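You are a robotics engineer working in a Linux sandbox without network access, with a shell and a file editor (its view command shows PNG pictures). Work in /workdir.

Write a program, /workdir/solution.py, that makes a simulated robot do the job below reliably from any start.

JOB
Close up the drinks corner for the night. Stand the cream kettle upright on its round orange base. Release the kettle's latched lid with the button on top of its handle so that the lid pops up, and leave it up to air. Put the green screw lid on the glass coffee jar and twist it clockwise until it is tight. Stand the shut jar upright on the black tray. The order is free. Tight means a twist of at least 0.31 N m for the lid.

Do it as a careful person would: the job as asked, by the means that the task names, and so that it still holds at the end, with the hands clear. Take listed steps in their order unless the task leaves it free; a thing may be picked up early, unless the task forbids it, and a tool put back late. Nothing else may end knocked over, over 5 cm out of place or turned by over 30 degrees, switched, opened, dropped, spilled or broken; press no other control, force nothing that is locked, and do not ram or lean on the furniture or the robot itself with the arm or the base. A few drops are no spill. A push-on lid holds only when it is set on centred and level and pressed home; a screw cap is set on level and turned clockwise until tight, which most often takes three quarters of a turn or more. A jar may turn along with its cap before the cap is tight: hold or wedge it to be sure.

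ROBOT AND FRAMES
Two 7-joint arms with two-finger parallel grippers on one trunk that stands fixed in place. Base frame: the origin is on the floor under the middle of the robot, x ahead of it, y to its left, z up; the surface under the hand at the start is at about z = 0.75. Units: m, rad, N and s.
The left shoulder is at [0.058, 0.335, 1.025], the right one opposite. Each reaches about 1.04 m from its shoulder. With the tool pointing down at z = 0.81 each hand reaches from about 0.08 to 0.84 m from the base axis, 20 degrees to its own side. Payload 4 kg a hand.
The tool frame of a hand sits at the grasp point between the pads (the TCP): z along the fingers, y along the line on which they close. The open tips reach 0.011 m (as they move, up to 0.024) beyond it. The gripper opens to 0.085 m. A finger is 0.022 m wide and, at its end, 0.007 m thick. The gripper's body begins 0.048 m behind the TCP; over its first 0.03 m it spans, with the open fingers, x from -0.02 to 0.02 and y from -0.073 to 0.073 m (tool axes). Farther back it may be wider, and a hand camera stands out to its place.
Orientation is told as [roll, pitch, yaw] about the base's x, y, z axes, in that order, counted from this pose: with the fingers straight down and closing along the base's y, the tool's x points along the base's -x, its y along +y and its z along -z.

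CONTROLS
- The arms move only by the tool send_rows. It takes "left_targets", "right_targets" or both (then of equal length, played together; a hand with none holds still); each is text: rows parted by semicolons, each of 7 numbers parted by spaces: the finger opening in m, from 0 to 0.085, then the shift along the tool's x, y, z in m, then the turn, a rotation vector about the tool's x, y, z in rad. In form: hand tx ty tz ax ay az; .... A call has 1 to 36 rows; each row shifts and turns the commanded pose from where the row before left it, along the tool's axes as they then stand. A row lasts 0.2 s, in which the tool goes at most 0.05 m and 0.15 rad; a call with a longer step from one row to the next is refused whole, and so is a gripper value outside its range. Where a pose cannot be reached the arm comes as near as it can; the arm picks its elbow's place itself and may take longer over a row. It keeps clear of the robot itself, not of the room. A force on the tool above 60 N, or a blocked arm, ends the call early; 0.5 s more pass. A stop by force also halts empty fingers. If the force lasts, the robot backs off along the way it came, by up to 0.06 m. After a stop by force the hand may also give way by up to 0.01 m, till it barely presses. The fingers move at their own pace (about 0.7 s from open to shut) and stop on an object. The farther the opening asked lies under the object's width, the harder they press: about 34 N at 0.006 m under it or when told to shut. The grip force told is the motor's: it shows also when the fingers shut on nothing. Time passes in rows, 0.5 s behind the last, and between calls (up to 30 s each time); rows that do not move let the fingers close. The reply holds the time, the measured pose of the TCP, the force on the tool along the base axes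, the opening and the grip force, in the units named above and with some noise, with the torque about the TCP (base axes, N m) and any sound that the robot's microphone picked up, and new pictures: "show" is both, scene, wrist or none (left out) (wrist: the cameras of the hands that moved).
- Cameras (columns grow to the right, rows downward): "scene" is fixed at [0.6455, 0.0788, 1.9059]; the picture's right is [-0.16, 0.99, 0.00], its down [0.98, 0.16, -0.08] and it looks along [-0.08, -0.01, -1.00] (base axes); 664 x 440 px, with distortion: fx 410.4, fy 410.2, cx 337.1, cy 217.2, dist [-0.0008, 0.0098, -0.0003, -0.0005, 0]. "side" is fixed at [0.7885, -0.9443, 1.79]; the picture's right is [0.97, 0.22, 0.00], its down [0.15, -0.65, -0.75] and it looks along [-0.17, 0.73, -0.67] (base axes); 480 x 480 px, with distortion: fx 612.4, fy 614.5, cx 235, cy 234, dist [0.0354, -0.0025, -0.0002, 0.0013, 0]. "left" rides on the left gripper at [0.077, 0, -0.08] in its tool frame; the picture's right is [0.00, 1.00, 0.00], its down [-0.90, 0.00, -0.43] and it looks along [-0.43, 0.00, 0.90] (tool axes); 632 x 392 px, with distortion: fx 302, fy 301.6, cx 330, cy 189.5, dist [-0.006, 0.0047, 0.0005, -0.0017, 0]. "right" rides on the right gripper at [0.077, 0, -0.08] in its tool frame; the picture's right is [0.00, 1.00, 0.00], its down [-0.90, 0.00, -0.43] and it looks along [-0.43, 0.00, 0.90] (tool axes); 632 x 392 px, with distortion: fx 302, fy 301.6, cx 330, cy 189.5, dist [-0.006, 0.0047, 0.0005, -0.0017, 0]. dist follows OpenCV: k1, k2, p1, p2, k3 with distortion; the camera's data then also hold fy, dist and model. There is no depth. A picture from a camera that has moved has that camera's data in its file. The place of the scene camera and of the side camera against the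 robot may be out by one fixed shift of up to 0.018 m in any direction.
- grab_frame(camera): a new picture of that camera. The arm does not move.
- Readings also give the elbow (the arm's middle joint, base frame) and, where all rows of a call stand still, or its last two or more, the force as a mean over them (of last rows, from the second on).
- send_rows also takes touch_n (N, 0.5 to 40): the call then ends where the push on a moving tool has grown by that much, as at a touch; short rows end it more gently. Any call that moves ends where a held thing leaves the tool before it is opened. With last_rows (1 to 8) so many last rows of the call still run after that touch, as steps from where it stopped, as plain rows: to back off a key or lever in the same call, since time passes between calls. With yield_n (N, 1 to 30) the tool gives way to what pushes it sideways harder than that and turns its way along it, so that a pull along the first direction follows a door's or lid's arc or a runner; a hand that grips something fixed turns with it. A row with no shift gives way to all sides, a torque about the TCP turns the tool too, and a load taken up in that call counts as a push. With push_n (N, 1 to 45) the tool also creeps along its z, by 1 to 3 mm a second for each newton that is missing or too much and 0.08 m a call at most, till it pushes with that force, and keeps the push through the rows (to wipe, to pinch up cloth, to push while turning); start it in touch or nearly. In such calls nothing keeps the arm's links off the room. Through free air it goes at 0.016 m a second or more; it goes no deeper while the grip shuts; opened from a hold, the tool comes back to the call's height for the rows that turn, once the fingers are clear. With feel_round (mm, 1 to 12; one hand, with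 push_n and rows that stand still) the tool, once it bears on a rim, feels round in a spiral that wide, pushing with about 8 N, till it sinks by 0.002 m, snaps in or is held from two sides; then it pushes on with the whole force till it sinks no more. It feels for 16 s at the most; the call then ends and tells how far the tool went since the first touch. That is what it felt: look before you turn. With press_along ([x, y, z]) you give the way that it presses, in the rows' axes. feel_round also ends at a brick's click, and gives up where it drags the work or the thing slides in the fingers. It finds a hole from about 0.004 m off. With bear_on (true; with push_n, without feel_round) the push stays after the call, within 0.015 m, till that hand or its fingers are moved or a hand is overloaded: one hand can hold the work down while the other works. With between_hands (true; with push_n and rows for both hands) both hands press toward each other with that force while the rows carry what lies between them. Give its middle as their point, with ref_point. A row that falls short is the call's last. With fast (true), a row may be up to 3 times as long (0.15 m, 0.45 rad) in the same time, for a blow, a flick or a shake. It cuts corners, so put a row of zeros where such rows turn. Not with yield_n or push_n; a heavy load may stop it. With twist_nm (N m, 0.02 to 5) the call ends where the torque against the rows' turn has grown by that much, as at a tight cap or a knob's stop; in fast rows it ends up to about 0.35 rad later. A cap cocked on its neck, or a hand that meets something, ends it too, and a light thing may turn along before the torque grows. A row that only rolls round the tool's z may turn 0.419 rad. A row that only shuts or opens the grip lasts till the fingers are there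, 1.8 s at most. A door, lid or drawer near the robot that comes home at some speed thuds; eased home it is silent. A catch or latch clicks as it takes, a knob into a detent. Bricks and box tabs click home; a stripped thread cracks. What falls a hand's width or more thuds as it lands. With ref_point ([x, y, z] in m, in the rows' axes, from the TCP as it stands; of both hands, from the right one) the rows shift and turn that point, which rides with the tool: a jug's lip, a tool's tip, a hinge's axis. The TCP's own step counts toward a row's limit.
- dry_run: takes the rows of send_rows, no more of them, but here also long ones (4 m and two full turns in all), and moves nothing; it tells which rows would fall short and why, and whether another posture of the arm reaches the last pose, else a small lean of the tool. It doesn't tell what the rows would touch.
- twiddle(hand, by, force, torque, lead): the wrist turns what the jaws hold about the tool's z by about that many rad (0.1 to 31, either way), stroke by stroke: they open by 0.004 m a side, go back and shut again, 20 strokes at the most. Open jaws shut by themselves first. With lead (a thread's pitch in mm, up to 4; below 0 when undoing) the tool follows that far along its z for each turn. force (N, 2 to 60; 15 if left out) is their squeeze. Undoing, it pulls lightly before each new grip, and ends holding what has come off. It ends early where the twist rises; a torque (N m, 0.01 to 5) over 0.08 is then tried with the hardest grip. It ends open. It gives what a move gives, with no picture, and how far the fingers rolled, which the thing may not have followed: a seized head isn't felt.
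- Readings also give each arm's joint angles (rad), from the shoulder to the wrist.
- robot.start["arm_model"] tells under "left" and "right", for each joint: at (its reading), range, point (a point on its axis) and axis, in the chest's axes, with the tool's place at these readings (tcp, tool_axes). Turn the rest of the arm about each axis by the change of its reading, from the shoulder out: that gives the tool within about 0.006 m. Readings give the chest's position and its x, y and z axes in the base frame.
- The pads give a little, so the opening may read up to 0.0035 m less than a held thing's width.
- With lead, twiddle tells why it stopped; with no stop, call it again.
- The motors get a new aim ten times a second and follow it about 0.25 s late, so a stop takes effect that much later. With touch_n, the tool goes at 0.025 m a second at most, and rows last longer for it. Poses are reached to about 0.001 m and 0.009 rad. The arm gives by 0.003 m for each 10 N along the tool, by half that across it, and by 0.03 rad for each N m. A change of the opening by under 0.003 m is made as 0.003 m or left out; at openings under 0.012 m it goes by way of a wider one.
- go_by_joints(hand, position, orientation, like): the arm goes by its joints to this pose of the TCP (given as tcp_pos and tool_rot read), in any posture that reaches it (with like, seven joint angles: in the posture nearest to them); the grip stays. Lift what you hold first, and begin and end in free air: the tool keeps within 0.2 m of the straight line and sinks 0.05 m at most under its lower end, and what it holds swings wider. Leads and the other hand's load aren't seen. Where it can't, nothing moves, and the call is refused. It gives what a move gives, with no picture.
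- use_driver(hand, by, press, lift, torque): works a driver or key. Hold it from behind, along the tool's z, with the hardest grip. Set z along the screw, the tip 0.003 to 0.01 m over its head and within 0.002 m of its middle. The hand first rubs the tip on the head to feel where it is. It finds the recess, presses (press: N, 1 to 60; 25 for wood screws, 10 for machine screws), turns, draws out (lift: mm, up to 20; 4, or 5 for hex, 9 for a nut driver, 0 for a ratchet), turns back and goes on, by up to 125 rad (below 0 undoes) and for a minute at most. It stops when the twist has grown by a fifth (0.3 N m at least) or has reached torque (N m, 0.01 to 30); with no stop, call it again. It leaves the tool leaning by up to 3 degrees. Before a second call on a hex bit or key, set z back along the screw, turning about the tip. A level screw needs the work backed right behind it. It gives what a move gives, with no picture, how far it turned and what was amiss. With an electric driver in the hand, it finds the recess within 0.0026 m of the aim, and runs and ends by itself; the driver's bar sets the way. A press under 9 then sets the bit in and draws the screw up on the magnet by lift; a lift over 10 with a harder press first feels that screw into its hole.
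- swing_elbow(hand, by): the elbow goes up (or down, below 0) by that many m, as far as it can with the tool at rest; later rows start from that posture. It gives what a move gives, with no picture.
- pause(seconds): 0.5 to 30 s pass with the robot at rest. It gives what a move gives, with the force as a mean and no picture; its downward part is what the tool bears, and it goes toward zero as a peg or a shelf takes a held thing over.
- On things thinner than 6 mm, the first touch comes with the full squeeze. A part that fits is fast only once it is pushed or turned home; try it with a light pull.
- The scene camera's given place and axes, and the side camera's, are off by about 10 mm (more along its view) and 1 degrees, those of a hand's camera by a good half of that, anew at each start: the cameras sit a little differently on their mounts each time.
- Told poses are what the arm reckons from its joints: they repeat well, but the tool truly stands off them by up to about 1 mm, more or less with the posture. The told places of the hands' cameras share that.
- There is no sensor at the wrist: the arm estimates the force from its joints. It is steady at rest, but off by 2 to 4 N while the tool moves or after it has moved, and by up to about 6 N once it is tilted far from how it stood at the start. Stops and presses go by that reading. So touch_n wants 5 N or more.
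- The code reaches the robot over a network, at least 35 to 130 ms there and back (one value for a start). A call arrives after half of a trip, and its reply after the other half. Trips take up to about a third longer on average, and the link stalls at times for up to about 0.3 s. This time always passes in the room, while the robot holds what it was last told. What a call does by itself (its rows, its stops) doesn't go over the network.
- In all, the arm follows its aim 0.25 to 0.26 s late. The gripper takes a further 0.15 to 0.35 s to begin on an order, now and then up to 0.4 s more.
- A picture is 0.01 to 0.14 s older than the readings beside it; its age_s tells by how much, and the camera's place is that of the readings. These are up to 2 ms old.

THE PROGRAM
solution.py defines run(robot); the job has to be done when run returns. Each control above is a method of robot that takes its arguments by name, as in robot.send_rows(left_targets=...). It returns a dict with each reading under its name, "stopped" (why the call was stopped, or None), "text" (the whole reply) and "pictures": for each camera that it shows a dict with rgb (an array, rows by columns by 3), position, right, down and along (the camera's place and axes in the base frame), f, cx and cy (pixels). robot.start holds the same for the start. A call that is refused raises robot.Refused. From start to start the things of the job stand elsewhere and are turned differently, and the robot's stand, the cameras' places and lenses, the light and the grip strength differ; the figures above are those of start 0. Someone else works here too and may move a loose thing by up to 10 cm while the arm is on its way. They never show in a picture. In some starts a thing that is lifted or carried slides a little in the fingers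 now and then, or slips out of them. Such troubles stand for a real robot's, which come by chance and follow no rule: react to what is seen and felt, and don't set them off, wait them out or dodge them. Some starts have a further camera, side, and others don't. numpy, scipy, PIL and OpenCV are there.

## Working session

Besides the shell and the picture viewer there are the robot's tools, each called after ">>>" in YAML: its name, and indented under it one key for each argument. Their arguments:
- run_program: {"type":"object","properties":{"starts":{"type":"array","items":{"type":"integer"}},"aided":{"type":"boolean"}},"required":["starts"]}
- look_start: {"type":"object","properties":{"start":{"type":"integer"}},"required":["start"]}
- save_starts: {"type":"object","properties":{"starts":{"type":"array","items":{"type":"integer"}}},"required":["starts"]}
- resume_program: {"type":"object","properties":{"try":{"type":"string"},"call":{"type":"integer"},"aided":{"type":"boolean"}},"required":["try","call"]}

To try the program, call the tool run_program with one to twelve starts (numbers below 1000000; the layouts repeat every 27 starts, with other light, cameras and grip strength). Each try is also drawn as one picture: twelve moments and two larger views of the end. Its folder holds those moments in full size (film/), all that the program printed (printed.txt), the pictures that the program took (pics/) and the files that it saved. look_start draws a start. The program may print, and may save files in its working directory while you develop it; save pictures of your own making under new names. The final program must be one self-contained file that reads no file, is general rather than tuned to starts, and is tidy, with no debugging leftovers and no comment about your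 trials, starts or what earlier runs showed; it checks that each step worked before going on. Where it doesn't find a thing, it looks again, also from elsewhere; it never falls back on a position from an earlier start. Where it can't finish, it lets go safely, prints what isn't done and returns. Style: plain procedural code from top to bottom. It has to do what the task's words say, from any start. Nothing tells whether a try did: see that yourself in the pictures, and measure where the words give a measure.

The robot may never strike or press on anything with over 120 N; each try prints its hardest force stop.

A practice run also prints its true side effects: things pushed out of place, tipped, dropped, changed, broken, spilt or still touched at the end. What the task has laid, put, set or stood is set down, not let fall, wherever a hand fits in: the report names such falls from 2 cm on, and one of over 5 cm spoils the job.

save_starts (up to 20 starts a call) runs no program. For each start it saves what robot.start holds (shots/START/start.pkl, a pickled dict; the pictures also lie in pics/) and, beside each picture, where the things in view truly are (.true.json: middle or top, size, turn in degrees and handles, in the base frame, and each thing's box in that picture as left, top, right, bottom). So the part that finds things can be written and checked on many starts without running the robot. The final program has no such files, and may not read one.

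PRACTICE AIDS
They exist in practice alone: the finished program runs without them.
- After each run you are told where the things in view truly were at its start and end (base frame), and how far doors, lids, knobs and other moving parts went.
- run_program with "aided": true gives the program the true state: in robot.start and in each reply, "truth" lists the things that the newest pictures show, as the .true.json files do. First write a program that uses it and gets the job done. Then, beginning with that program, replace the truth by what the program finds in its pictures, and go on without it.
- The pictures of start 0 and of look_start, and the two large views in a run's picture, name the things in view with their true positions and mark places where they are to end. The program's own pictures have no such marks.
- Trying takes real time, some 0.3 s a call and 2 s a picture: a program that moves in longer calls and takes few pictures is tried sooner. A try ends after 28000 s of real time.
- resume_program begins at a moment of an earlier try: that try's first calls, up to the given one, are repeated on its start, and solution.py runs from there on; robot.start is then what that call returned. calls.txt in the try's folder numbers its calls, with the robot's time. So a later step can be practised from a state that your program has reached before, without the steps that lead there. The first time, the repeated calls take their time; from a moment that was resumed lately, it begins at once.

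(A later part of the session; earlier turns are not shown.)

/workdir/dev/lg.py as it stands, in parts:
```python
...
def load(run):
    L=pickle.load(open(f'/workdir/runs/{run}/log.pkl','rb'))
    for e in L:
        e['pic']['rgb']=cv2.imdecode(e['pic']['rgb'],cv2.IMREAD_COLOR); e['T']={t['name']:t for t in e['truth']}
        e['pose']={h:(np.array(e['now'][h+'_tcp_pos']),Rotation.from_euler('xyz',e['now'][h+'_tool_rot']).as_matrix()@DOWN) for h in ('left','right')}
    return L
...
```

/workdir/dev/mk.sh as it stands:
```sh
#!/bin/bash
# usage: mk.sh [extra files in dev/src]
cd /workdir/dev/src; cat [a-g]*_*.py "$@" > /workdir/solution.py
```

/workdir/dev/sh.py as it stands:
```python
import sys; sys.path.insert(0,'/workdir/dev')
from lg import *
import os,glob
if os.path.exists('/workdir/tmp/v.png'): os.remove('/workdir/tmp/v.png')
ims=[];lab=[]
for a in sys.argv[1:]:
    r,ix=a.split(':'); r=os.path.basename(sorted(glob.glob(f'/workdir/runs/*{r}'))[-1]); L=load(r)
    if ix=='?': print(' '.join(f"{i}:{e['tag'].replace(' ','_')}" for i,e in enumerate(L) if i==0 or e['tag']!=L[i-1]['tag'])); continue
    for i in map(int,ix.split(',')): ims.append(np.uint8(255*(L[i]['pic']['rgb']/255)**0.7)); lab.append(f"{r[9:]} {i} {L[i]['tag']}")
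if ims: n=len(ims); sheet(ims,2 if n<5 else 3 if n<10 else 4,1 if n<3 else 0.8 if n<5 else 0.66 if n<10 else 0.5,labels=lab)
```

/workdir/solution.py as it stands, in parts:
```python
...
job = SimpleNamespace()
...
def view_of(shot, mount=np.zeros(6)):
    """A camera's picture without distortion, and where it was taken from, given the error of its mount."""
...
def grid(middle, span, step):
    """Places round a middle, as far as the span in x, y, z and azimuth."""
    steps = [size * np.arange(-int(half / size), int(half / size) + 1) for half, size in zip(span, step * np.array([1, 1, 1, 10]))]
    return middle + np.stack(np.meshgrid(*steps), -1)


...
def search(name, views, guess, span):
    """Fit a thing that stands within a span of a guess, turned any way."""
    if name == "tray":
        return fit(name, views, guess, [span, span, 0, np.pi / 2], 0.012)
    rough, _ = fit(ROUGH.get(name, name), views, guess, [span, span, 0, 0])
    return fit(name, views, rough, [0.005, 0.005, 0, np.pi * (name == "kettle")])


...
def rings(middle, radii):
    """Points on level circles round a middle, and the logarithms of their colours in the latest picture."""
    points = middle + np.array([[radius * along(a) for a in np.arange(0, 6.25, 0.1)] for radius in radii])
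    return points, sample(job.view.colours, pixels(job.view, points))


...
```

>>> run_program:
  starts: [270,271,272,273,274,275,283,286,289,294]

```text
start 270: the program ran to its end; ended at 376 s after 224 calls; force stops 0; side effects: none; picture: runs/035_start270/film.png
truly, at the start (base frame, m): electric kettle middle [0.74, 0.123, 0.824], turned -90.0 degrees; kettle base top [0.933, 0.252, 0.766], turned -9.0 degrees; kettle lid middle [0.74, 0.14, 0.896], turned to 0.0 degrees (shut 0.0, open 80.0); coffee jar middle [0.383, 0.208, 0.804], turned 120.0 degrees; tea tray top [0.479, -0.115, 0.755], turned 96.0 degrees; desk light switch rocker middle [0.23, 0.484, 1.143], turned to 7.0 degrees (shut -7.0, open 7.0); leather tray middle [0.479, -0.115, 0.761], turned 96.0 degrees; lid middle [0.52, 0.2, 0.763], turned -90.0 degrees; kettle lid button middle [0.74, 0.067, 0.898], slid to -0.0 (shut 0.0, open 0.003); mobile phone middle [0.713, 0.329, 0.755], turned -84.0 degrees
truly, at the end (base frame, m): electric kettle middle [0.931, 0.235, 0.84], turned -104.0 degrees; kettle base top [0.933, 0.252, 0.766], turned -9.0 degrees; kettle lid middle [0.923, 0.204, 0.973], turned to 80.0 degrees (shut 0.0, open 80.0); coffee jar middle [0.476, -0.115, 0.809], turned 119.0 degrees; tea tray top [0.479, -0.115, 0.755], turned 96.0 degrees; teaspoon middle [0.682, -0.678, 0.757], turned -2.0 degrees; lid middle [0.476, -0.115, 0.853], turned 86.0 degrees; tea bag middle [0.647, -0.76, 0.76]; kettle lid button middle [0.917, 0.181, 0.914], slid to -0.0 (shut 0.0, open 0.003); cleaning cloth middle [0.795, -0.511, 0.755], its own corners [[0.647, -0.462, 0.751], [0.783, -0.645, 0.751], [0.926, -0.57, 0.754], [0.794, -0.392, 0.773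]], 66% lying open; desk light switch rocker middle [0.23, 0.484, 1.143], turned to 7.0 degrees (shut -7.0, open 7.0)
truly, parts that move: kettle lid turns from 0 (shut) to 80 (open) degrees: 0 at the start, 0 to 80 on the way, 80 at the end; desk light switch rocker turns from -7 (shut) to 7 (open) degrees: 7 at the start, 7 to 7 on the way, 7 at the end; kettle lid button slides from 0 (shut) to 3 (open) mm: -0 at the start, -0 to 0.1 on the way, -0 at the end; kettle switch turns from 0 (shut) to 14 (open) degrees: -0 at the start, -0 to -0 on the way, 0 at the end; earbud case lid turns from 0 (shut) to 100 (open) degrees: -0 at the start, -0 to -0 on the way, -0 at the end
sv6 cal7/0.8 turned272 F43/42 The lid is screwed on with 0.53 N m.
The jar stands on the tray.
low27 low16 The kettle stands on its base.
The kettle's lid is up.

start 271: the program ran to its end; ended at 388 s after 219 calls; force stops 0; side effects: none; picture: runs/035_start271/film.png
truly, at the start (base frame, m): electric kettle middle [0.69, 0.123, 0.824], turned -90.0 degrees; kettle base top [0.887, 0.247, 0.766], turned -88.0 degrees; kettle lid middle [0.69, 0.14, 0.896], turned to 0.0 degrees (shut 0.0, open 80.0); coffee jar middle [0.415, 0.286, 0.804], turned -80.0 degrees; tea tray top [0.423, -0.069, 0.755], turned 63.0 degrees; desk light switch rocker middle [0.18, 0.484, 1.143], turned to 7.0 degrees (shut -7.0, open 7.0); leather tray middle [0.423, -0.069, 0.761], turned 63.0 degrees; kettle lid button middle [0.69, 0.067, 0.898], slid to -0.0 (shut 0.0, open 0.003); lid middle [0.47, 0.2, 0.763], turned -90.0 degrees
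truly, at the end (base frame, m): electric kettle middle [0.883, 0.231, 0.84], turned -103.0 degrees; kettle base top [0.887, 0.247, 0.766], turned -88.0 degrees; kettle lid middle [0.875, 0.199, 0.973], turned to 80.0 degrees (shut 0.0, open 80.0); coffee jar middle [0.421, -0.072, 0.809], turned -6.0 degrees; tea tray top [0.423, -0.069, 0.755], turned 63.0 degrees; teaspoon middle [0.632, -0.678, 0.757], turned -2.0 degrees; kettle lid button middle [0.87, 0.176, 0.914], slid to -0.0 (shut 0.0, open 0.003); lid middle [0.421, -0.072, 0.853], turned -167.0 degrees; cleaning cloth middle [0.745, -0.511, 0.755], its own corners [[0.597, -0.462, 0.751], [0.733, -0.645, 0.751], [0.876, -0.57, 0.754], [0.744, -0.392, 0.773]], 66% lying open; tea bag middle [0.597, -0.76, 0.76]; tea bag middle [0.66, -0.758, 0.76]; bamboo dish middle [0.66, -0.758, 0.757], turned -89.0 degrees; mobile phone middle [0.663, 0.329, 0.755], turned -84.0 degrees
truly, parts that move: kettle lid turns from 0 (shut) to 80 (open) degrees: 0 at the start, 0 to 80 on the way, 80 at the end; desk light switch rocker turns from -7 (shut) to 7 (open) degrees: 7 at the start, 7 to 7 on the way, 7 at the end; kettle lid button slides from 0 (shut) to 3 (open) mm: -0 at the start, -0 to 0.4 on the way, -0 at the end; kettle switch turns from 0 (shut) to 14 (open) degrees: -0 at the start, -0 to -0 on the way, 0 at the end; earbud case lid turns from 0 (shut) to 100 (open) degrees: -0 at the start, -0 to -0 on the way, -0 at the end; top desk drawer slides from 0 (shut) to 360 (open) mm: 0 at the start, 0 to 0 on the way, 0 at the end; middle desk drawer slides from 0 (shut) to 360 (open) mm: 0 at the start, 0 to 0 on the way, 0 at the end
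sv6 cal7/2.3 feel6 turned273 F38/39 The lid is screwed on with 1.02 N m.
The jar stands on the tray.
slid kettle [0,2,-22] low25 low13 The kettle stands on its base.
The kettle's lid is up.

start 272: the program ran to its end; ended at 618 s after 391 calls; force stops 0; side effects: none; picture: runs/035_start272/film.png
truly, at the start (base frame, m): electric kettle middle [0.755, 0.231, 0.824], turned 158.0 degrees; kettle base top [0.967, 0.241, 0.766], turned 126.0 degrees; kettle lid middle [0.77, 0.225, 0.896], turned to 0.0 degrees (shut 0.0, open 80.0); coffee jar middle [0.521, 0.105, 0.804], turned 112.0 degrees; tea tray top [0.53, -0.129, 0.755], turned -93.0 degrees; desk light switch rocker middle [0.18, 0.534, 1.143], turned to 7.0 degrees (shut -7.0, open 7.0); leather tray middle [0.53, -0.129, 0.761], turned -93.0 degrees
truly, at the end (base frame, m): electric kettle middle [0.933, 0.257, 0.84], turned 128.0 degrees; kettle base top [0.942, 0.243, 0.766], turned 126.0 degrees; kettle lid middle [0.913, 0.283, 0.973], turned to 80.0 degrees (shut 0.0, open 80.0); coffee jar middle [0.53, -0.135, 0.809], turned 112.0 degrees; tea tray top [0.53, -0.129, 0.755], turned -93.0 degrees; teaspoon middle [0.632, -0.628, 0.757], turned -2.0 degrees; tea bag middle [0.597, -0.71, 0.76]; tea bag middle [0.66, -0.708, 0.76]; bamboo dish middle [0.66, -0.708, 0.757], turned -89.0 degrees; cleaning cloth middle [0.745, -0.461, 0.755], its own corners [[0.597, -0.412, 0.751], [0.733, -0.595, 0.751], [0.876, -0.52, 0.754], [0.744, -0.342, 0.773]], 66% lying open; lid middle [0.53, -0.135, 0.854], turned 48.0 degrees; tea bag middle [0.723, -0.706, 0.76]; kettle lid button middle [0.899, 0.302, 0.914], slid to -0.0 (shut 0.0, open 0.003)
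truly, parts that move: kettle lid turns from 0 (shut) to 80 (open) degrees: 0 at the start, 0 to 80 on the way, 80 at the end; desk light switch rocker turns from -7 (shut) to 7 (open) degrees: 7 at the start, 7 to 7 on the way, 7 at the end; kettle lid button slides from 0 (shut) to 3 (open) mm: -0 at the start, -0 to 0.5 on the way, -0 at the end; kettle switch turns from 0 (shut) to 14 (open) degrees: -0 at the start, -0 to -0 on the way, 0 at the end; earbud case lid turns from 0 (shut) to 100 (open) degrees: -0 at the start, -0 to -0 on the way, -0 at the end; top desk drawer slides from 0 (shut) to 360 (open) mm: 0 at the start, 0 to 0 on the way, 0 at the end
sv6 sv6 MOVED jar [-106,338] 9 t89 cal7/0.6 feel6 turned265 F34/34 The lid is screwed on with 0.65 N m.
The jar stands on the tray.
pull_base low27 low27 low28 low29 low28 low31 low27 low33 low40 Setback: the kettle did not sink onto its base.
  at t465 pic71 ['kettle_to_base', 'seat_kettle'] None
retrace low1 slid kettle [4,-2,-10] slid kettle [-3,2,-7] low31 low21 The kettle stands on its base.
The kettle's lid is up.

start 273: the program ran to its end; ended at 592 s after 328 calls; force stops 0; side effects: none; picture: runs/035_start273/film.png
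truly, at the start (base frame, m): electric kettle middle [0.63, 0.089, 0.824], turned 0.0 degrees; kettle base top [0.873, 0.234, 0.766], turned -147.0 degrees; kettle lid middle [0.613, 0.089, 0.896], turned to 0.0 degrees (shut 0.0, open 80.0); coffee jar middle [0.358, 0.048, 0.804], turned 59.0 degrees; tea tray top [0.479, -0.198, 0.755], turned -8.0 degrees; desk light switch rocker middle [0.18, 0.484, 1.143], turned to 7.0 degrees (shut -7.0, open 7.0); leather tray middle [0.479, -0.198, 0.761], turned -8.0 degrees
truly, at the end (base frame, m): electric kettle middle [0.872, 0.219, 0.84], turned -105.0 degrees; kettle base top [0.874, 0.234, 0.766], turned -147.0 degrees; kettle lid middle [0.864, 0.187, 0.973], turned to 80.0 degrees (shut 0.0, open 80.0); coffee jar middle [0.478, -0.198, 0.809], turned 60.0 degrees; tea tray top [0.479, -0.198, 0.755], turned -8.0 degrees; lid middle [0.478, -0.198, 0.853], turned 73.0 degrees; kettle lid button middle [0.858, 0.165, 0.914], slid to -0.0 (shut 0.0, open 0.003); teaspoon middle [0.632, -0.678, 0.757], turned -2.0 degrees; cleaning cloth middle [0.745, -0.511, 0.755], its own corners [[0.597, -0.462, 0.751], [0.733, -0.645, 0.751], [0.876, -0.57, 0.754], [0.744, -0.392, 0.773]], 66% lying open; tea bag middle [0.597, -0.76, 0.76]; bamboo dish middle [0.66, -0.758, 0.757], turned -89.0 degrees; mobile phone middle [0.663, 0.329, 0.755], turned -84.0 degrees
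truly, parts that move: kettle lid turns from 0 (shut) to 80 (open) degrees: 0 at the start, 0 to 80 on the way, 80 at the end; desk light switch rocker turns from -7 (shut) to 7 (open) degrees: 7 at the start, 7 to 7 on the way, 7 at the end; kettle lid button slides from 0 (shut) to 3 (open) mm: -0 at the start, -0 to 0.7 on the way, -0 at the end; kettle switch turns from 0 (shut) to 14 (open) degrees: -0 at the start, -0 to -0 on the way, 0 at the end; earbud case lid turns from 0 (shut) to 100 (open) degrees: -0 at the start, -0 to -0 on the way, -0 at the end; top desk drawer slides from 0 (shut) to 360 (open) mm: 0 at the start, 0 to 0 on the way, 0 at the end; middle desk drawer slides from 0 (shut) to 360 (open) mm: 0 at the start, 0 to 0 on the way, 0 at the end
sv6 cal7/1.3 REF REF REF Setback: the left arm finds no free way.
  at t168 pic22 ['close_jar', 'approach', 'travel'] None
retrace low0 retrace low0 REF REF REF REF feel18 turned339 F28/28 The lid is screwed on with 0.60 N m.
The jar stands on the tray.
turn_kettle low28 low15 The kettle stands on its base.
The kettle's lid is up.

start 274: the program ran to its end; ended at 507 s after 276 calls; force stops 0; side effects: none; picture: runs/035_start274/film.png
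truly, at the start (base frame, m): electric kettle middle [0.639, 0.148, 0.824], turned 28.0 degrees; kettle base top [0.912, 0.405, 0.766], turned -90.0 degrees; kettle lid middle [0.624, 0.14, 0.896], turned to 0.0 degrees (shut 0.0, open 80.0); coffee jar middle [0.337, 0.051, 0.804], turned -63.0 degrees; tea tray top [0.502, -0.185, 0.755], turned -79.0 degrees; desk light switch rocker middle [0.18, 0.484, 1.143], turned to 7.0 degrees (shut -7.0, open 7.0); leather tray middle [0.502, -0.185, 0.761], turned -79.0 degrees; lid middle [0.47, 0.2, 0.763], turned -90.0 degrees; kettle lid button middle [0.688, 0.174, 0.898], slid to -0.0 (shut 0.0, open 0.003)
truly, at the end (base frame, m): electric kettle middle [0.916, 0.391, 0.84], turned -85.0 degrees; kettle base top [0.912, 0.405, 0.766], turned -90.0 degrees; kettle lid middle [0.919, 0.358, 0.973], turned to 80.0 degrees (shut 0.0, open 80.0); coffee jar middle [0.503, -0.186, 0.809], turned -61.0 degrees; tea tray top [0.502, -0.185, 0.755], turned -79.0 degrees; teaspoon middle [0.632, -0.678, 0.757], turned -2.0 degrees; lid middle [0.503, -0.186, 0.853], turned 49.0 degrees; cleaning cloth middle [0.745, -0.511, 0.755], its own corners [[0.597, -0.462, 0.751], [0.733, -0.645, 0.751], [0.876, -0.57, 0.754], [0.744, -0.392, 0.773]], 66% lying open; tea bag middle [0.597, -0.76, 0.76]; bamboo dish middle [0.66, -0.758, 0.757], turned -89.0 degrees; mobile phone middle [0.663, 0.329, 0.755], turned -84.0 degrees
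truly, parts that move: kettle lid turns from 0 (shut) to 80 (open) degrees: 0 at the start, 0 to 80 on the way, 80 at the end; desk light switch rocker turns from -7 (shut) to 7 (open) degrees: 7 at the start, 7 to 7 on the way, 7 at the end; kettle lid button slides from 0 (shut) to 3 (open) mm: -0 at the start, -0 to 3 on the way, -0 at the end; kettle switch turns from 0 (shut) to 14 (open) degrees: -0 at the start, -0 to -0 on the way, 0 at the end; earbud case lid turns from 0 (shut) to 100 (open) degrees: -0 at the start, -0 to -0 on the way, -0 at the end; top desk drawer slides from 0 (shut) to 360 (open) mm: 0 at the start, 0 to 0 on the way, 0 at the end; middle desk drawer slides from 0 (shut) to 360 (open) mm: 0 at the start, 0 to 0 on the way, 0 at the end
sv6 cal7/0.5 REF REF slid lid [-1,0,3] turned271 F35/35 The lid is screwed on with 0.55 N m.
Setback: the right hand met something on its way.
  at t255 pic27 ['jar_to_tray', 'reach'] stopped in row 4 (right hand): the held thing left the tool; the commanded pose is now the measured one
slid jar [0,-1,-37] retrace low0 slid jar [-2,4,-2] slid jar [1,-2,-1] The jar stands on the tray.
turn_kettle slid kettle [0,1,-7] low27 low15 The kettle stands on its base.
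The kettle's lid is up.

start 275: the program ran to its end; ended at 478 s after 286 calls; force stops 0; side effects: none; picture: runs/035_start275/film.png
truly, at the start (base frame, m): electric kettle middle [0.632, 0.135, 0.824], turned 25.0 degrees; kettle base top [0.912, 0.405, 0.766], turned -90.0 degrees; kettle lid middle [0.617, 0.128, 0.896], turned to 0.0 degrees (shut 0.0, open 80.0); coffee jar middle [0.347, 0.163, 0.804], turned -169.0 degrees; tea tray top [0.444, -0.178, 0.755], turned -57.0 degrees; desk light switch rocker middle [0.18, 0.484, 1.143], turned to 7.0 degrees (shut -7.0, open 7.0); kettle lid button middle [0.683, 0.158, 0.898], slid to -0.0 (shut 0.0, open 0.003); leather tray middle [0.444, -0.178, 0.761], turned -57.0 degrees; lid middle [0.47, 0.2, 0.763], turned -90.0 degrees; mobile phone middle [0.663, 0.329, 0.755], turned -84.0 degrees
truly, at the end (base frame, m): electric kettle middle [0.897, 0.416, 0.84], turned 148.0 degrees; kettle base top [0.912, 0.405, 0.766], turned -90.0 degrees; kettle lid middle [0.87, 0.434, 0.973], turned to 80.0 degrees (shut 0.0, open 80.0); coffee jar middle [0.446, -0.181, 0.809], turned -170.0 degrees; tea tray top [0.444, -0.178, 0.755], turned -57.0 degrees; teaspoon middle [0.632, -0.678, 0.757], turned -2.0 degrees; lid middle [0.446, -0.181, 0.854], turned 129.0 degrees; cleaning cloth middle [0.745, -0.511, 0.755], its own corners [[0.597, -0.462, 0.751], [0.733, -0.645, 0.751], [0.876, -0.57, 0.754], [0.744, -0.392, 0.773]], 66% lying open; tea bag middle [0.597, -0.76, 0.76]; tea bag middle [0.66, -0.758, 0.76]; bamboo dish middle [0.66, -0.758, 0.757], turned -89.0 degrees; mobile phone middle [0.663, 0.329, 0.755], turned -84.0 degrees
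truly, parts that move: kettle lid turns from 0 (shut) to 80 (open) degrees: 0 at the start, 0 to 80 on the way, 80 at the end; desk light switch rocker turns from -7 (shut) to 7 (open) degrees: 7 at the start, 7 to 7 on the way, 7 at the end; kettle lid button slides from 0 (shut) to 3 (open) mm: -0 at the start, -0 to 0.5 on the way, -0 at the end; kettle switch turns from 0 (shut) to 14 (open) degrees: -0 at the start, -0 to -0 on the way, 0 at the end; earbud case lid turns from 0 (shut) to 100 (open) degrees: -0 at the start, -0 to -0 on the way, -0 at the end; top desk drawer slides from 0 (shut) to 360 (open) mm: 0 at the start, 0 to 0 on the way, 0 at the end
sv6 cal7/0.5 turned267 F32/32 The lid is screwed on with 0.70 N m.
The jar stands on the tray.
turn_kettle low24 low24 low24 low24 low24 low15 The kettle stands on its base.
The kettle's lid is up.

start 283: the program ran to its end; ended at 490 s after 311 calls; force stops 0; side effects: none; picture: runs/035_start283/film.png
truly, at the start (base frame, m): electric kettle middle [0.647, 0.227, 0.824], turned 170.0 degrees; kettle base top [0.862, 0.455, 0.766], turned -90.0 degrees; kettle lid middle [0.663, 0.224, 0.896], turned to 0.0 degrees (shut 0.0, open 80.0); coffee jar middle [0.302, 0.086, 0.804], turned -40.0 degrees; tea tray top [0.456, -0.11, 0.755], turned 1.0 degrees; desk light switch rocker middle [0.13, 0.534, 1.143], turned to 7.0 degrees (shut -7.0, open 7.0); kettle lid button middle [0.592, 0.237, 0.898], slid to -0.0 (shut 0.0, open 0.003); leather tray middle [0.456, -0.11, 0.761], turned 1.0 degrees; lid middle [0.42, 0.25, 0.763], turned -90.0 degrees
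truly, at the end (base frame, m): electric kettle middle [0.845, 0.463, 0.84], turned 159.0 degrees; kettle base top [0.861, 0.456, 0.766], turned -91.0 degrees; kettle lid middle [0.815, 0.475, 0.973], turned to 80.0 degrees (shut 0.0, open 80.0); coffee jar middle [0.455, -0.112, 0.809], turned -40.0 degrees; tea tray top [0.456, -0.11, 0.755], turned 1.0 degrees; teaspoon middle [0.582, -0.628, 0.757], turned -2.0 degrees; tea bag middle [0.547, -0.71, 0.76]; cleaning cloth middle [0.695, -0.461, 0.755], its own corners [[0.547, -0.412, 0.751], [0.683, -0.595, 0.751], [0.826, -0.52, 0.754], [0.694, -0.342, 0.773]], 66% lying open; tea bag middle [0.61, -0.708, 0.76]; bamboo dish middle [0.61, -0.708, 0.757], turned -89.0 degrees; lid middle [0.455, -0.112, 0.854], turned 79.0 degrees; stoneware cup middle [0.769, 0.075, 0.785], turned 44.0 degrees; mobile phone middle [0.613, 0.379, 0.755], turned -84.0 degrees
truly, parts that move: kettle lid turns from 0 (shut) to 80 (open) degrees: 0 at the start, 0 to 80 on the way, 80 at the end; desk light switch rocker turns from -7 (shut) to 7 (open) degrees: 7 at the start, 7 to 7 on the way, 7 at the end; kettle lid button slides from 0 (shut) to 3 (open) mm: -0 at the start, -0 to 0.9 on the way, -0 at the end; kettle switch turns from 0 (shut) to 14 (open) degrees: -0 at the start, -0 to -0 on the way, 0 at the end; earbud case lid turns from 0 (shut) to 100 (open) degrees: -0 at the start, -0 to -0 on the way, -0 at the end; top desk drawer slides from 0 (shut) to 360 (open) mm: 0 at the start, 0 to 0 on the way, 0 at the end; middle desk drawer slides from 0 (shut) to 360 (open) mm: 0 at the start, 0 to 0 on the way, 0 at the end
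sv6 cal6/0.5 REF REF REF feel6 turned264 F40/40 The lid is screwed on with 0.56 N m.
The jar stands on the tray.
low25 low25 low24 low23 slid kettle [2,-1,-5] low16 slid kettle [-4,1,-2] The kettle stands on its base.
The kettle's lid is up.

start 286: the program ran to its end; ended at 410 s after 244 calls; force stops 0; side effects: none; picture: runs/035_start286/film.png
truly, at the start (base frame, m): electric kettle middle [0.664, 0.163, 0.824], turned 101.0 degrees; kettle base top [0.919, 0.24, 0.766], turned -169.0 degrees; kettle lid middle [0.667, 0.147, 0.896], turned to 0.0 degrees (shut 0.0, open 80.0); coffee jar middle [0.333, 0.231, 0.804], turned -1.0 degrees; tea tray top [0.555, -0.128, 0.755], turned 176.0 degrees; desk light switch rocker middle [0.18, 0.484, 1.143], turned to 7.0 degrees (shut -7.0, open 7.0); kettle lid button middle [0.653, 0.218, 0.898], slid to -0.0 (shut 0.0, open 0.003); lid middle [0.47, 0.2, 0.763], turned -90.0 degrees; leather tray middle [0.555, -0.128, 0.761], turned 176.0 degrees; kettle switch middle [0.652, 0.224, 0.765], turned to -0.0 degrees (shut 0.0, open 14.0); mobile phone middle [0.663, 0.329, 0.755], turned -84.0 degrees
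truly, at the end (base frame, m): electric kettle middle [0.909, 0.255, 0.84], turned 128.0 degrees; kettle base top [0.919, 0.24, 0.766], turned -169.0 degrees; kettle lid middle [0.889, 0.281, 0.973], turned to 80.0 degrees (shut 0.0, open 80.0); coffee jar middle [0.555, -0.129, 0.809], turned -5.0 degrees; tea tray top [0.555, -0.128, 0.755], turned 176.0 degrees; teaspoon middle [0.632, -0.678, 0.757], turned -2.0 degrees; cleaning cloth middle [0.745, -0.511, 0.755], its own corners [[0.597, -0.462, 0.751], [0.733, -0.645, 0.751], [0.876, -0.57, 0.754], [0.744, -0.392, 0.773]], 66% lying open; tea bag middle [0.597, -0.76, 0.76]; kettle lid button middle [0.874, 0.299, 0.914], slid to -0.0 (shut 0.0, open 0.003); lid middle [0.555, -0.129, 0.854], turned 123.0 degrees; tea bag middle [0.66, -0.758, 0.76]; bamboo dish middle [0.66, -0.758, 0.757], turned -89.0 degrees; mobile phone middle [0.663, 0.329, 0.755], turned -84.0 degrees
truly, parts that move: kettle lid turns from 0 (shut) to 80 (open) degrees: 0 at the start, 0 to 80 on the way, 80 at the end; desk light switch rocker turns from -7 (shut) to 7 (open) degrees: 7 at the start, 7 to 7 on the way, 7 at the end; kettle lid button slides from 0 (shut) to 3 (open) mm: -0 at the start, -0 to 3 on the way, -0 at the end; kettle switch turns from 0 (shut) to 14 (open) degrees: -0 at the start, -0 to -0 on the way, 0 at the end; earbud case lid turns from 0 (shut) to 100 (open) degrees: -0 at the start, -0 to -0 on the way, -0 at the end; top desk drawer slides from 0 (shut) to 360 (open) mm: 0 at the start, 0 to 0 on the way, 0 at the end
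sv6 cal7/0.5 feel4 turned265 F30/28 The lid is screwed on with 0.62 N m.
The jar stands on the tray.
low26 low15 The kettle stands on its base.
The kettle's lid is up.

start 289: the program ran to its end; ended at 454 s after 294 calls; force stops 0; side effects: none; picture: runs/035_start289/film.png
truly, at the start (base frame, m): electric kettle middle [0.679, 0.151, 0.824], turned -97.0 degrees; kettle base top [0.912, 0.405, 0.766], turned -90.0 degrees; kettle lid middle [0.681, 0.168, 0.896], turned to 0.0 degrees (shut 0.0, open 80.0); coffee jar middle [0.547, 0.108, 0.804], turned 106.0 degrees; tea tray top [0.512, -0.196, 0.755], turned 97.0 degrees; desk light switch rocker middle [0.18, 0.484, 1.143], turned to 7.0 degrees (shut -7.0, open 7.0); kettle lid button middle [0.672, 0.096, 0.898], slid to -0.0 (shut 0.0, open 0.003); leather tray middle [0.512, -0.196, 0.761], turned 97.0 degrees; lid middle [0.47, 0.2, 0.763], turned -90.0 degrees
truly, at the end (base frame, m): electric kettle middle [0.918, 0.383, 0.84], turned -63.0 degrees; kettle base top [0.911, 0.401, 0.766], turned -86.0 degrees; kettle lid middle [0.933, 0.354, 0.973], turned to 80.0 degrees (shut 0.0, open 80.0); coffee jar middle [0.511, -0.196, 0.809], turned 106.0 degrees; tea tray top [0.512, -0.196, 0.755], turned 97.0 degrees; lid middle [0.511, -0.196, 0.853], turned 28.0 degrees; teaspoon middle [0.632, -0.678, 0.757], turned -2.0 degrees; cleaning cloth middle [0.745, -0.511, 0.755], its own corners [[0.597, -0.462, 0.751], [0.733, -0.645, 0.751], [0.876, -0.57, 0.754], [0.744, -0.392, 0.773]], 66% lying open; tea bag middle [0.597, -0.76, 0.76]; tea bag middle [0.66, -0.758, 0.76]; bamboo dish middle [0.66, -0.758, 0.757], turned -89.0 degrees; mobile phone middle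 [0.663, 0.329, 0.755], turned -84.0 degrees
truly, parts that move: kettle lid turns from 0 (shut) to 80 (open) degrees: 0 at the start, 0 to 80 on the way, 80 at the end; desk light switch rocker turns from -7 (shut) to 7 (open) degrees: 7 at the start, 7 to 7 on the way, 7 at the end; kettle lid button slides from 0 (shut) to 3 (open) mm: -0 at the start, -0 to 3 on the way, -0 at the end; kettle switch turns from 0 (shut) to 14 (open) degrees: -0 at the start, -0 to -0 on the way, 0 at the end; earbud case lid turns from 0 (shut) to 100 (open) degrees: -0 at the start, -0 to -0 on the way, -0 at the end
sv6 cal5/0.8 MOVED tray [-8,53] 2 t97 feel7 turned271 F37/37 The lid is screwed on with 0.57 N m.
REF REF REF REF The jar stands on the tray.
slid kettle [0,0,-3] low28 low16 The kettle stands on its base.
Setback: the kettle's lid stayed down.
  at t406 pic62 ['pop_lid'] None
Setback: the kettle's lid stayed down.
  at t428 pic66 ['pop_lid'] None
Setback: the lid's button is out of reach.
  at t434 pic68 ['pop_lid', 'press_button'] None
Setback: the lid's button is out of reach.
  at t440 pic70 ['pop_lid', 'press_button'] None
Setback: the lid's button is out of reach.
  at t446 pic72 ['pop_lid', 'press_button'] None
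Not done: popping the kettle's lid.

start 294: the program ran to its end; ended at 443 s after 251 calls; force stops 0; side effects: none; picture: runs/035_start294/film.png
truly, at the start (base frame, m): electric kettle middle [0.651, 0.139, 0.824], turned -86.0 degrees; kettle base top [0.975, 0.221, 0.766], turned 32.0 degrees; kettle lid middle [0.65, 0.156, 0.896], turned to 0.0 degrees (shut 0.0, open 80.0); coffee jar middle [0.434, 0.097, 0.804], turned -141.0 degrees; tea tray top [0.483, -0.165, 0.755], turned -71.0 degrees; desk light switch rocker middle [0.18, 0.484, 1.143], turned to 7.0 degrees (shut -7.0, open 7.0); lid middle [0.47, 0.2, 0.763], turned -90.0 degrees; kettle lid button middle [0.656, 0.084, 0.898], slid to -0.0 (shut 0.0, open 0.003); leather tray middle [0.483, -0.165, 0.761], turned -71.0 degrees
truly, at the end (base frame, m): electric kettle middle [0.93, 0.239, 0.84], turned 127.0 degrees; kettle base top [0.94, 0.225, 0.766], turned 31.0 degrees; kettle lid middle [0.91, 0.265, 0.973], turned to 80.0 degrees (shut 0.0, open 80.0); coffee jar middle [0.485, -0.167, 0.809], turned -144.0 degrees; tea tray top [0.483, -0.165, 0.755], turned -71.0 degrees; teaspoon middle [0.632, -0.678, 0.757], turned -2.0 degrees; cleaning cloth middle [0.745, -0.511, 0.755], its own corners [[0.597, -0.462, 0.751], [0.733, -0.645, 0.751], [0.876, -0.57, 0.754], [0.744, -0.392, 0.773]], 66% lying open; lid middle [0.485, -0.167, 0.854], turned 57.0 degrees; tea bag middle [0.597, -0.76, 0.76]; tea bag middle [0.66, -0.758, 0.76]; kettle lid button middle [0.896, 0.283, 0.914], slid to -0.0 (shut 0.0, open 0.003); bamboo dish middle [0.66, -0.758, 0.757], turned -89.0 degrees; mobile phone middle [0.663, 0.329, 0.755], turned -84.0 degrees
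truly, parts that move: kettle lid turns from 0 (shut) to 80 (open) degrees: 0 at the start, 0 to 80 on the way, 80 at the end; desk light switch rocker turns from -7 (shut) to 7 (open) degrees: 7 at the start, 7 to 7 on the way, 7 at the end; kettle lid button slides from 0 (shut) to 3 (open) mm: -0 at the start, -0 to 0.6 on the way, -0 at the end; kettle switch turns from 0 (shut) to 14 (open) degrees: -0 at the start, -0 to -0 on the way, 0 at the end; earbud case lid turns from 0 (shut) to 100 (open) degrees: -0 at the start, -0 to -0 on the way, -0 at the end; top desk drawer slides from 0 (shut) to 360 (open) mm: 0 at the start, 0 to 0 on the way, 0 at the end; middle desk drawer slides from 0 (shut) to 360 (open) mm: 0 at the start, 0 to 0 on the way, 0 at the end
sv6 cal7/0.6 MOVED tray [-18,66] 2 t98 turned269 F28/27 The lid is screwed on with 0.60 N m.
The jar stands on the tray.
turn_kettle pull_base slid kettle [4,-5,-11] slid kettle [-3,3,-9] low32 slid kettle [-1,1,-13] low17 The kettle stands on its base.
The kettle's lid is up.
```

```bash
cd /workdir; python3 dev/sh.py 035_start289:?; python3 - <<'E'
import sys; sys.path.insert(0,'dev')
from lg import *
L=load('035_start289')
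for i in range(55,len(L)):
    e=L[i]; print(i,e['tag'],np.round(e['places']['kettle'],3),np.round(e['pose']['left'][0],3))
E
python3 dev/sh.py 035_start289:58,59,60,61,63,65
```

```text
0:survey 6:locate_jar 7:locate_lid 8:calibrate 15:locate_tray 17:locate_lid 18:locate_jar 20:locate_lid 21:confirm_lid 22:sunk 26:glance_tray 27:sunk 39:locate_jar 40:locate_tray 41:locate_kettle 42:locate_base 43:confirm_kettle 44:sunk 58:locate_kettle 60:confirm_kettle 61:locate_kettle 62:attempt 63:locate_kettle 64:confirm_kettle 65:locate_kettle 66:attempt 67:locate_kettle 68:attempt 69:locate_kettle 70:attempt 71:locate_kettle 72:attempt
55 sunk [ 0.682  0.167  0.75  -1.68 ] [0.917 0.31  0.878]
56 sunk [ 0.682  0.167  0.75  -1.68 ] [0.888 0.31  0.872]
57 sunk [ 0.914  0.404  0.766 -1.484] [0.916 0.308 0.853]
58 locate kettle [ 0.914  0.404  0.766 -1.484] [0.828 0.401 1.07 ]
59 locate kettle [ 0.916  0.404  0.766 -1.494] [0.83  0.401 1.07 ]
60 confirm kettle [ 0.917  0.404  0.766 -1.494] [0.878 0.326 1.017]
61 locate kettle [ 0.917  0.404  0.766 -1.494] [0.83  0.401 1.07 ]
62 attempt [ 0.907  0.4    0.766 -2.949] [0.83  0.401 1.07 ]
63 locate kettle [ 0.907  0.4    0.766 -2.949] [0.821 0.396 1.07 ]
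64 confirm kettle [ 0.909  0.402  0.766 -1.581] [0.864 0.328 1.017]
65 locate kettle [ 0.909  0.402  0.766 -1.581] [0.823 0.399 1.07 ]
66 attempt [ 0.907  0.399  0.766 -3.684] [0.823 0.399 1.07 ]
67 locate kettle [ 0.907  0.399  0.766 -3.684] [0.821 0.396 1.07 ]
68 attempt [ 0.906  0.397  0.766 -6.119] [0.821 0.396 1.07 ]
69 locate kettle [ 0.906  0.397  0.766 -6.119] [0.82  0.394 1.07 ]
70 attempt [ 0.906  0.398  0.766 -5.604] [0.82  0.394 1.07 ]
71 locate kettle [ 0.906  0.398  0.766 -5.604] [0.82  0.394 1.07 ]
72 attempt [ 0.906  0.398  0.766 -5.596] [0.82  0.394 1.07 ]
```

View /workdir/tmp/v.png

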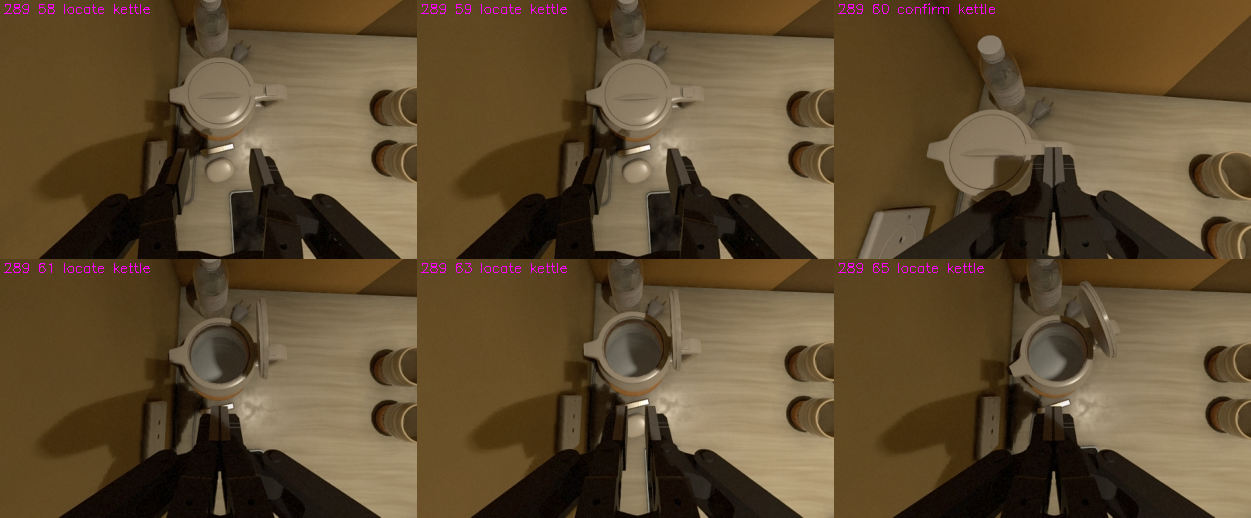

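```bash
cd /workdir; dev/mk.sh; cat > dev/lu.py <<'E'
import sys,glob,os; sys.path[:0]=['/workdir/dev','/workdir']
from lg import *
import solution as Z
rows=[]
for r in sorted(glob.glob('/workdir/runs/0[23]*/log.pkl')):
    r=r.split('/')[-2]
    if int(r[:3])<25: continue
    try: L=load(r)
    except Exception as e: continue
    ix=[i for i,e in enumerate(L) if e['tag']=='locate kettle' and 'kettle' in e['places']]
    conf=[i for i,e in enumerate(L) if e['tag']=='confirm kettle' and e['places']['kettle'][2]>0.76 and e['now']['left_grip_width']<0.01]
    for i in ix:
        e=L[i]; v=Z.view_of(e['pic'],e['mount']); Z.job.view=v
        k,s=Z.search('kettle',[v],e['places']['kettle'],0.024)
        if s<Z.CLEAR: continue
        def parts(p):
            water,wall,rim=Z.rings(p[:3]+0.144*Z.UP,(0.03,0.041,0.0485))[1]
            return np.median((rim-wall)[:,0]),np.median((water-rim)@[-1,0,1])
        g=Z.grid(k,[0.0121,0.0121,0,0],0.002).reshape(-1,4); P=np.array([parts(p) for p in g]); 
        op=bool(conf) and i>conf[0]
        rows.append((op,sum(parts(k)),P.sum(1).max(),*P[P.sum(1).argmax()],r,i))
for op in (False,True):
    R=[x for x in rows if x[0]==op]; print('open' if op else 'shut',len(R))
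    for c in (1,2,3,4): print('  col',c,np.round(np.percentile([x[c] for x in R],[0,10,50,90,100]),2))
    for x in sorted(R,key=lambda x:x[2]*(1 if op else -1))[:4]: print('   ',np.round(x[1:5],2),x[5:])
E
python3 dev/lu.py
```

```text
shut 172
  col 1 [-1.38 -0.    0.07  0.11  0.93]
  col 2 [nan nan nan nan nan]
  col 3 [nan nan nan nan nan]
  col 4 [nan nan nan nan nan]
    [0.87 1.06 0.73 0.34] ('026_start53', 160)
    [0.88 1.05 0.73 0.32] ('026_start53', 163)
    [0.93 0.93 0.61 0.32] ('026_start53', 167)
    [0.9  0.9  0.58 0.32] ('026_start53', 170)
open 63
  col 1 [0.01 0.5  0.71 0.78 0.87]
  col 2 [0.65 0.7  0.8  0.93 0.95]
  col 3 [0.3  0.48 0.59 0.8  0.83]
  col 4 [0.07 0.12 0.22 0.24 0.63]
    [0.64 0.65 0.52 0.13] ('035_start273', 78)
    [0.58 0.67 0.45 0.22] ('028_start133', 53)
    [0.61 0.68 0.44 0.23] ('028_start118', 54)
    [0.69 0.69 0.45 0.24] ('026_start27', 72)
```

```bash
cd /workdir; sed -i 's/rows.append((op,/P=np.nan_to_num(P,nan=-1); op=op or (r=="026_start53" and i>=160)\n        rows.append((op,/; s/\[:4\]: print/[:8]: print/' dev/lu.py; python3 dev/lu.py
```

```text
shut 167
  col 1 [-1.38 -0.    0.01  0.1   0.13]
  col 2 [-0.25  0.01  0.09  0.14  0.19]
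  col 3 [-0.03 -0.02  0.01  0.06  0.15]
  col 4 [-0.25  0.    0.06  0.11  0.16]
    [0.12 0.19 0.15 0.05] ('028_start114', 40)
    [0.11 0.18 0.09 0.09] ('028_start131', 40)
    [0.11 0.17 0.06 0.12] ('028_start114', 43)
    [0.12 0.17 0.06 0.11] ('035_start272', 49)
    [0.11 0.17 0.14 0.03] ('028_start131', 37)
    [0.11 0.16 0.09 0.08] ('026_start28', 42)
    [0.11 0.16 0.09 0.07] ('030_start28', 41)
    [0.1  0.16 0.11 0.05] ('028_start130', 54)
open 68
  col 1 [0.01 0.51 0.72 0.82 0.93]
  col 2 [0.65 0.7  0.8  0.93 1.06]
  col 3 [0.3  0.48 0.59 0.79 0.83]
  col 4 [0.07 0.12 0.22 0.25 0.63]
    [0.64 0.65 0.52 0.13] ('035_start273', 78)
    [0.58 0.67 0.45 0.22] ('028_start133', 53)
    [0.61 0.68 0.44 0.23] ('028_start118', 54)
    [0.69 0.69 0.45 0.24] ('026_start27', 72)
    [0.67 0.7  0.53 0.17] ('026_start27', 62)
    [0.7  0.7  0.45 0.25] ('026_start27', 75)
    [0.7  0.7  0.46 0.24] ('026_start27', 65)
    [0.04 0.71 0.48 0.23] ('035_start289', 71)
```

```bash
cd /workdir; python3 dev/sh.py 035_start272:?; python3 - <<'E'
import sys; sys.path.insert(0,'dev')
from lg import *
L=load('035_start272')
for i in range(49,len(L)):
    e=L[i]; n=e['now']; 
    print(i,e['tag'][:9],(np.round(e['places']['kettle'],3),np.round(e['places']['base'][:2],3)) if e['tag']!='sunk' else '',np.round(e['pose']['left'][0]*1000).astype(int),n['left_grip_width'],n['left_wrist_force'] if e['tag']=='sunk' else '')
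print(np.round(L[50]['mount'],4))
E
```

```text
0:survey 6:locate_jar 8:survey 14:locate_jar 15:locate_lid 16:calibrate 23:locate_tray 24:locate_lid 25:locate_jar 27:locate_lid 28:confirm_lid 29:sunk 33:glance_tray 34:sunk 44:locate_jar 45:locate_tray 46:locate_kettle 47:locate_base 48:confirm_base 49:locate_kettle 50:locate_base 51:confirm_kettle 52:sunk 71:attempt 72:sunk 83:locate_kettle 84:locate_base 85:confirm_kettle 86:sunk 99:locate_kettle 101:confirm_kettle 102:locate_kettle
49 locate ke (array([0.771, 0.222, 0.75 , 2.75 ]), array([0.942, 0.241])) [ 719  226 1069] 0.0547 
50 locate ba (array([0.771, 0.223, 0.75 , 2.79 ]), array([0.942, 0.241])) [850 246 953] 0.0547 
51 confirm k (array([0.771, 0.223, 0.75 , 2.79 ]), array([0.942, 0.24 ])) [656 190 948] 0.0849 
52 sunk  [680 249 832] 0.0329 [-0.2, -1.0, -0.3]
53 sunk  [679 251 875] 0.0324 [0.2, 1.2, -15.6]
54 sunk  [679 250 875] 0.0324 [1.0, 2.0, -14.7]
55 sunk  [679 250 876] 0.0324 [-0.1, 1.8, -15.5]
56 sunk  [686 267 874] 0.0324 [1.1, 0.9, -15.8]
57 sunk  [695 282 875] 0.0324 [0.3, 0.3, -15.5]
58 sunk  [707 295 875] 0.0324 [1.4, 0.1, -14.5]
59 sunk  [737 303 876] 0.0329 [0.6, -0.4, -15.4]
60 sunk  [776 308 875] 0.0329 [0.4, 0.5, -14.0]
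61 sunk  [823 310 876] 0.0329 [1.1, -0.1, -15.3]
62 sunk  [878 312 875] 0.0329 [0.8, 1.3, -14.9]
63 sunk  [851 312 868] 0.0329 [1.4, -0.6, -16.8]
64 sunk  [878 312 869] 0.0329 [2.0, -0.1, -14.9]
65 sunk  [885 314 869] 0.0329 [0.9, -1.1, -15.8]
66 sunk  [880 317 870] 0.0329 [1.5, 0.2, -15.4]
67 sunk  [874 315 872] 0.0329 [1.7, -0.4, -15.5]
68 sunk  [873 310 872] 0.0329 [1.1, -0.4, -15.9]
69 sunk  [878 306 874] 0.0329 [0.7, 0.6, -15.0]
70 sunk  [884 308 874] 0.0329 [0.8, 1.0, -15.5]
71 attempt (array([0.771, 0.223, 0.75 , 2.79 ]), array([0.942, 0.24 ])) [888 318 876] 0.0329 
72 sunk  [889 317 878] 0.0329 [0.9, 1.1, -14.3]
73 sunk  [822 311 876] 0.0329 [1.3, 0.3, -15.1]
74 sunk  [776 308 877] 0.0329 [1.4, 0.6, -13.8]
75 sunk  [738 303 877] 0.0329 [-0.3, 0.5, -14.3]
76 sunk  [707 295 876] 0.0329 [1.6, -0.2, -13.5]
77 sunk  [694 282 876] 0.0329 [0.6, 0.5, -14.3]
78 sunk  [686 267 876] 0.0329 [1.6, 0.0, -15.5]
79 sunk  [679 251 876] 0.0329 [-1.1, 1.1, -16.5]
80 sunk  [679 250 877] 0.0329 [-1.0, 2.1, -16.1]
81 sunk  [679 251 876] 0.0329 [-0.5, 1.8, -15.2]
82 sunk  [680 249 833] 0.0329 [-2.7, 2.0, 0.4]
83 locate ke (array([0.771, 0.223, 0.75 , 2.79 ]), array([0.942, 0.24 ])) [ 719  227 1069] 0.0428 
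84 locate ba (array([0.775, 0.23 , 0.75 , 2.798]), array([0.942, 0.24 ])) [849 244 952] 0.0423 
85 confirm k (array([0.775, 0.23 , 0.75 , 2.798]), array([0.942, 0.24 ])) [661 196 948] 0.0849 
86 sunk  [684 255 832] 0.0324 [0.5, -1.8, 0.1]
87 sunk  [683 258 875] 0.032 [-0.4, 0.9, -16.0]
88 sunk  [682 258 876] 0.032 [-1.1, 1.0, -15.4]
89 sunk  [682 257 876] 0.0315 [-0.6, -0.6, -14.8]
90 sunk  [689 274 876] 0.0375 [0.7, 0.8, -16.8]
91 sunk  [699 288 885] 0.0375 [-0.1, 1.0, -16.2]
92 sunk  [711 302 883] 0.0375 [2.3, -0.3, -14.9]
93 sunk  [740 306 882] 0.0375 [0.1, -1.4, -13.9]
94 sunk  [778 310 882] 0.0375 [0.5, -0.3, -14.6]
95 sunk  [824 311 882] 0.0375 [0.8, 0.5, -15.8]
96 sunk  [879 311 882] 0.0375 [0.3, -0.2, -13.9]
97 sunk  [851 313 876] 0.0373 [0.4, 0.1, -15.7]
98 sunk  [878 311 859] 0.0373 [-1.6, 0.7, -6.6]
99 locate ke (array([0.942, 0.24 , 0.766, 2.237]), array([0.942, 0.24 ])) [ 825  246 1049] 0.0467 
100 locate ke (array([0.945, 0.241, 0.766, 2.252]), array([0.942, 0.24 ])) [ 828  247 1049] 0.0467 
101 confirm k (array([0.945, 0.241, 0.766, 2.255]), array([0.942, 0.24 ])) [ 863  272 1016] 0.0 
102 locate ke (array([0.945, 0.241, 0.766, 2.255]), array([0.942, 0.24 ])) [ 828  247 1050] 0.0 
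[-0.0031  0.0042 -0.0047 -0.0063  0.0006 -0.001 ]
```

```bash
cd /workdir; grep -v -E "s (send_rows|grab_frame|go_by_joints)$" runs/035_start273/calls.txt | head; sed -n 55,80p runs/035_start273/calls.txt | tr '\n' ';'; python3 - <<'E'
import sys; sys.path.insert(0,'dev')
from lg import *
L=load('035_start273')
for i in (19,20,21,22):
    e=L[i]; n=e['now']; print(i,e['tag'],round(n['clock']),np.round(e['pose']['left'][0],3),np.round(n['left_joint angles'],2),np.round(e['pose']['right'][0],3),np.round(n['right_joint angles'],2))
E
python3 dev/sh.py 035_start273:22
```

```text
55 121.4 s go_by_joints;56 125.9 s go_by_joints;57 130.4 s go_by_joints;58 130.4 s grab_frame;59 134.2 s send_rows;60 136.4 s send_rows;61 137.1 s send_rows;62 142.0 s go_by_joints;63 146.9 s go_by_joints;64 146.9 s grab_frame;65 149.0 s send_rows;66 154.5 s go_by_joints;67 155.9 s send_rows;68 155.9 s grab_frame;69 159.3 s send_rows;70 161.6 s send_rows;71 162.4 s send_rows;72 162.4 s grab_frame;73 164.7 s send_rows;74 168.1 s go_by_joints;75 168.4 s grab_frame;76 169.2 s send_rows;77 169.2 s grab_frame;78 170.1 s send_rows;79 172.7 s send_rows;80 174.2 s send_rows;19 locate lid 147 [0.419 0.209 0.938] [ 1.42  0.26  1.28  2.18 -0.42  0.64  0.28] [0.36  0.044 0.807] [-0.24  1.33 -0.74  1.81 -0.75  0.73  2.57]
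20 confirm lid 156 [0.47  0.2   0.848] [ 0.87  0.66  0.85  1.87 -0.62  0.9  -1.29] [0.36  0.044 0.807] [-0.24  1.33 -0.74  1.81 -0.75  0.73  2.57]
21 sunk 162 [0.47  0.2   0.778] [ 0.78  0.77  0.72  1.92 -0.75  0.74 -1.18] [0.36  0.044 0.807] [-0.24  1.33 -0.74  1.81 -0.75  0.73  2.57]
22 attempt 168 [0.624 0.129 1.003] [ 0.63  0.36  0.48  1.88 -1.01  0.37 -1.34] [0.36  0.044 0.807] [-0.24  1.33 -0.74  1.81 -0.75  0.73  2.57]
```

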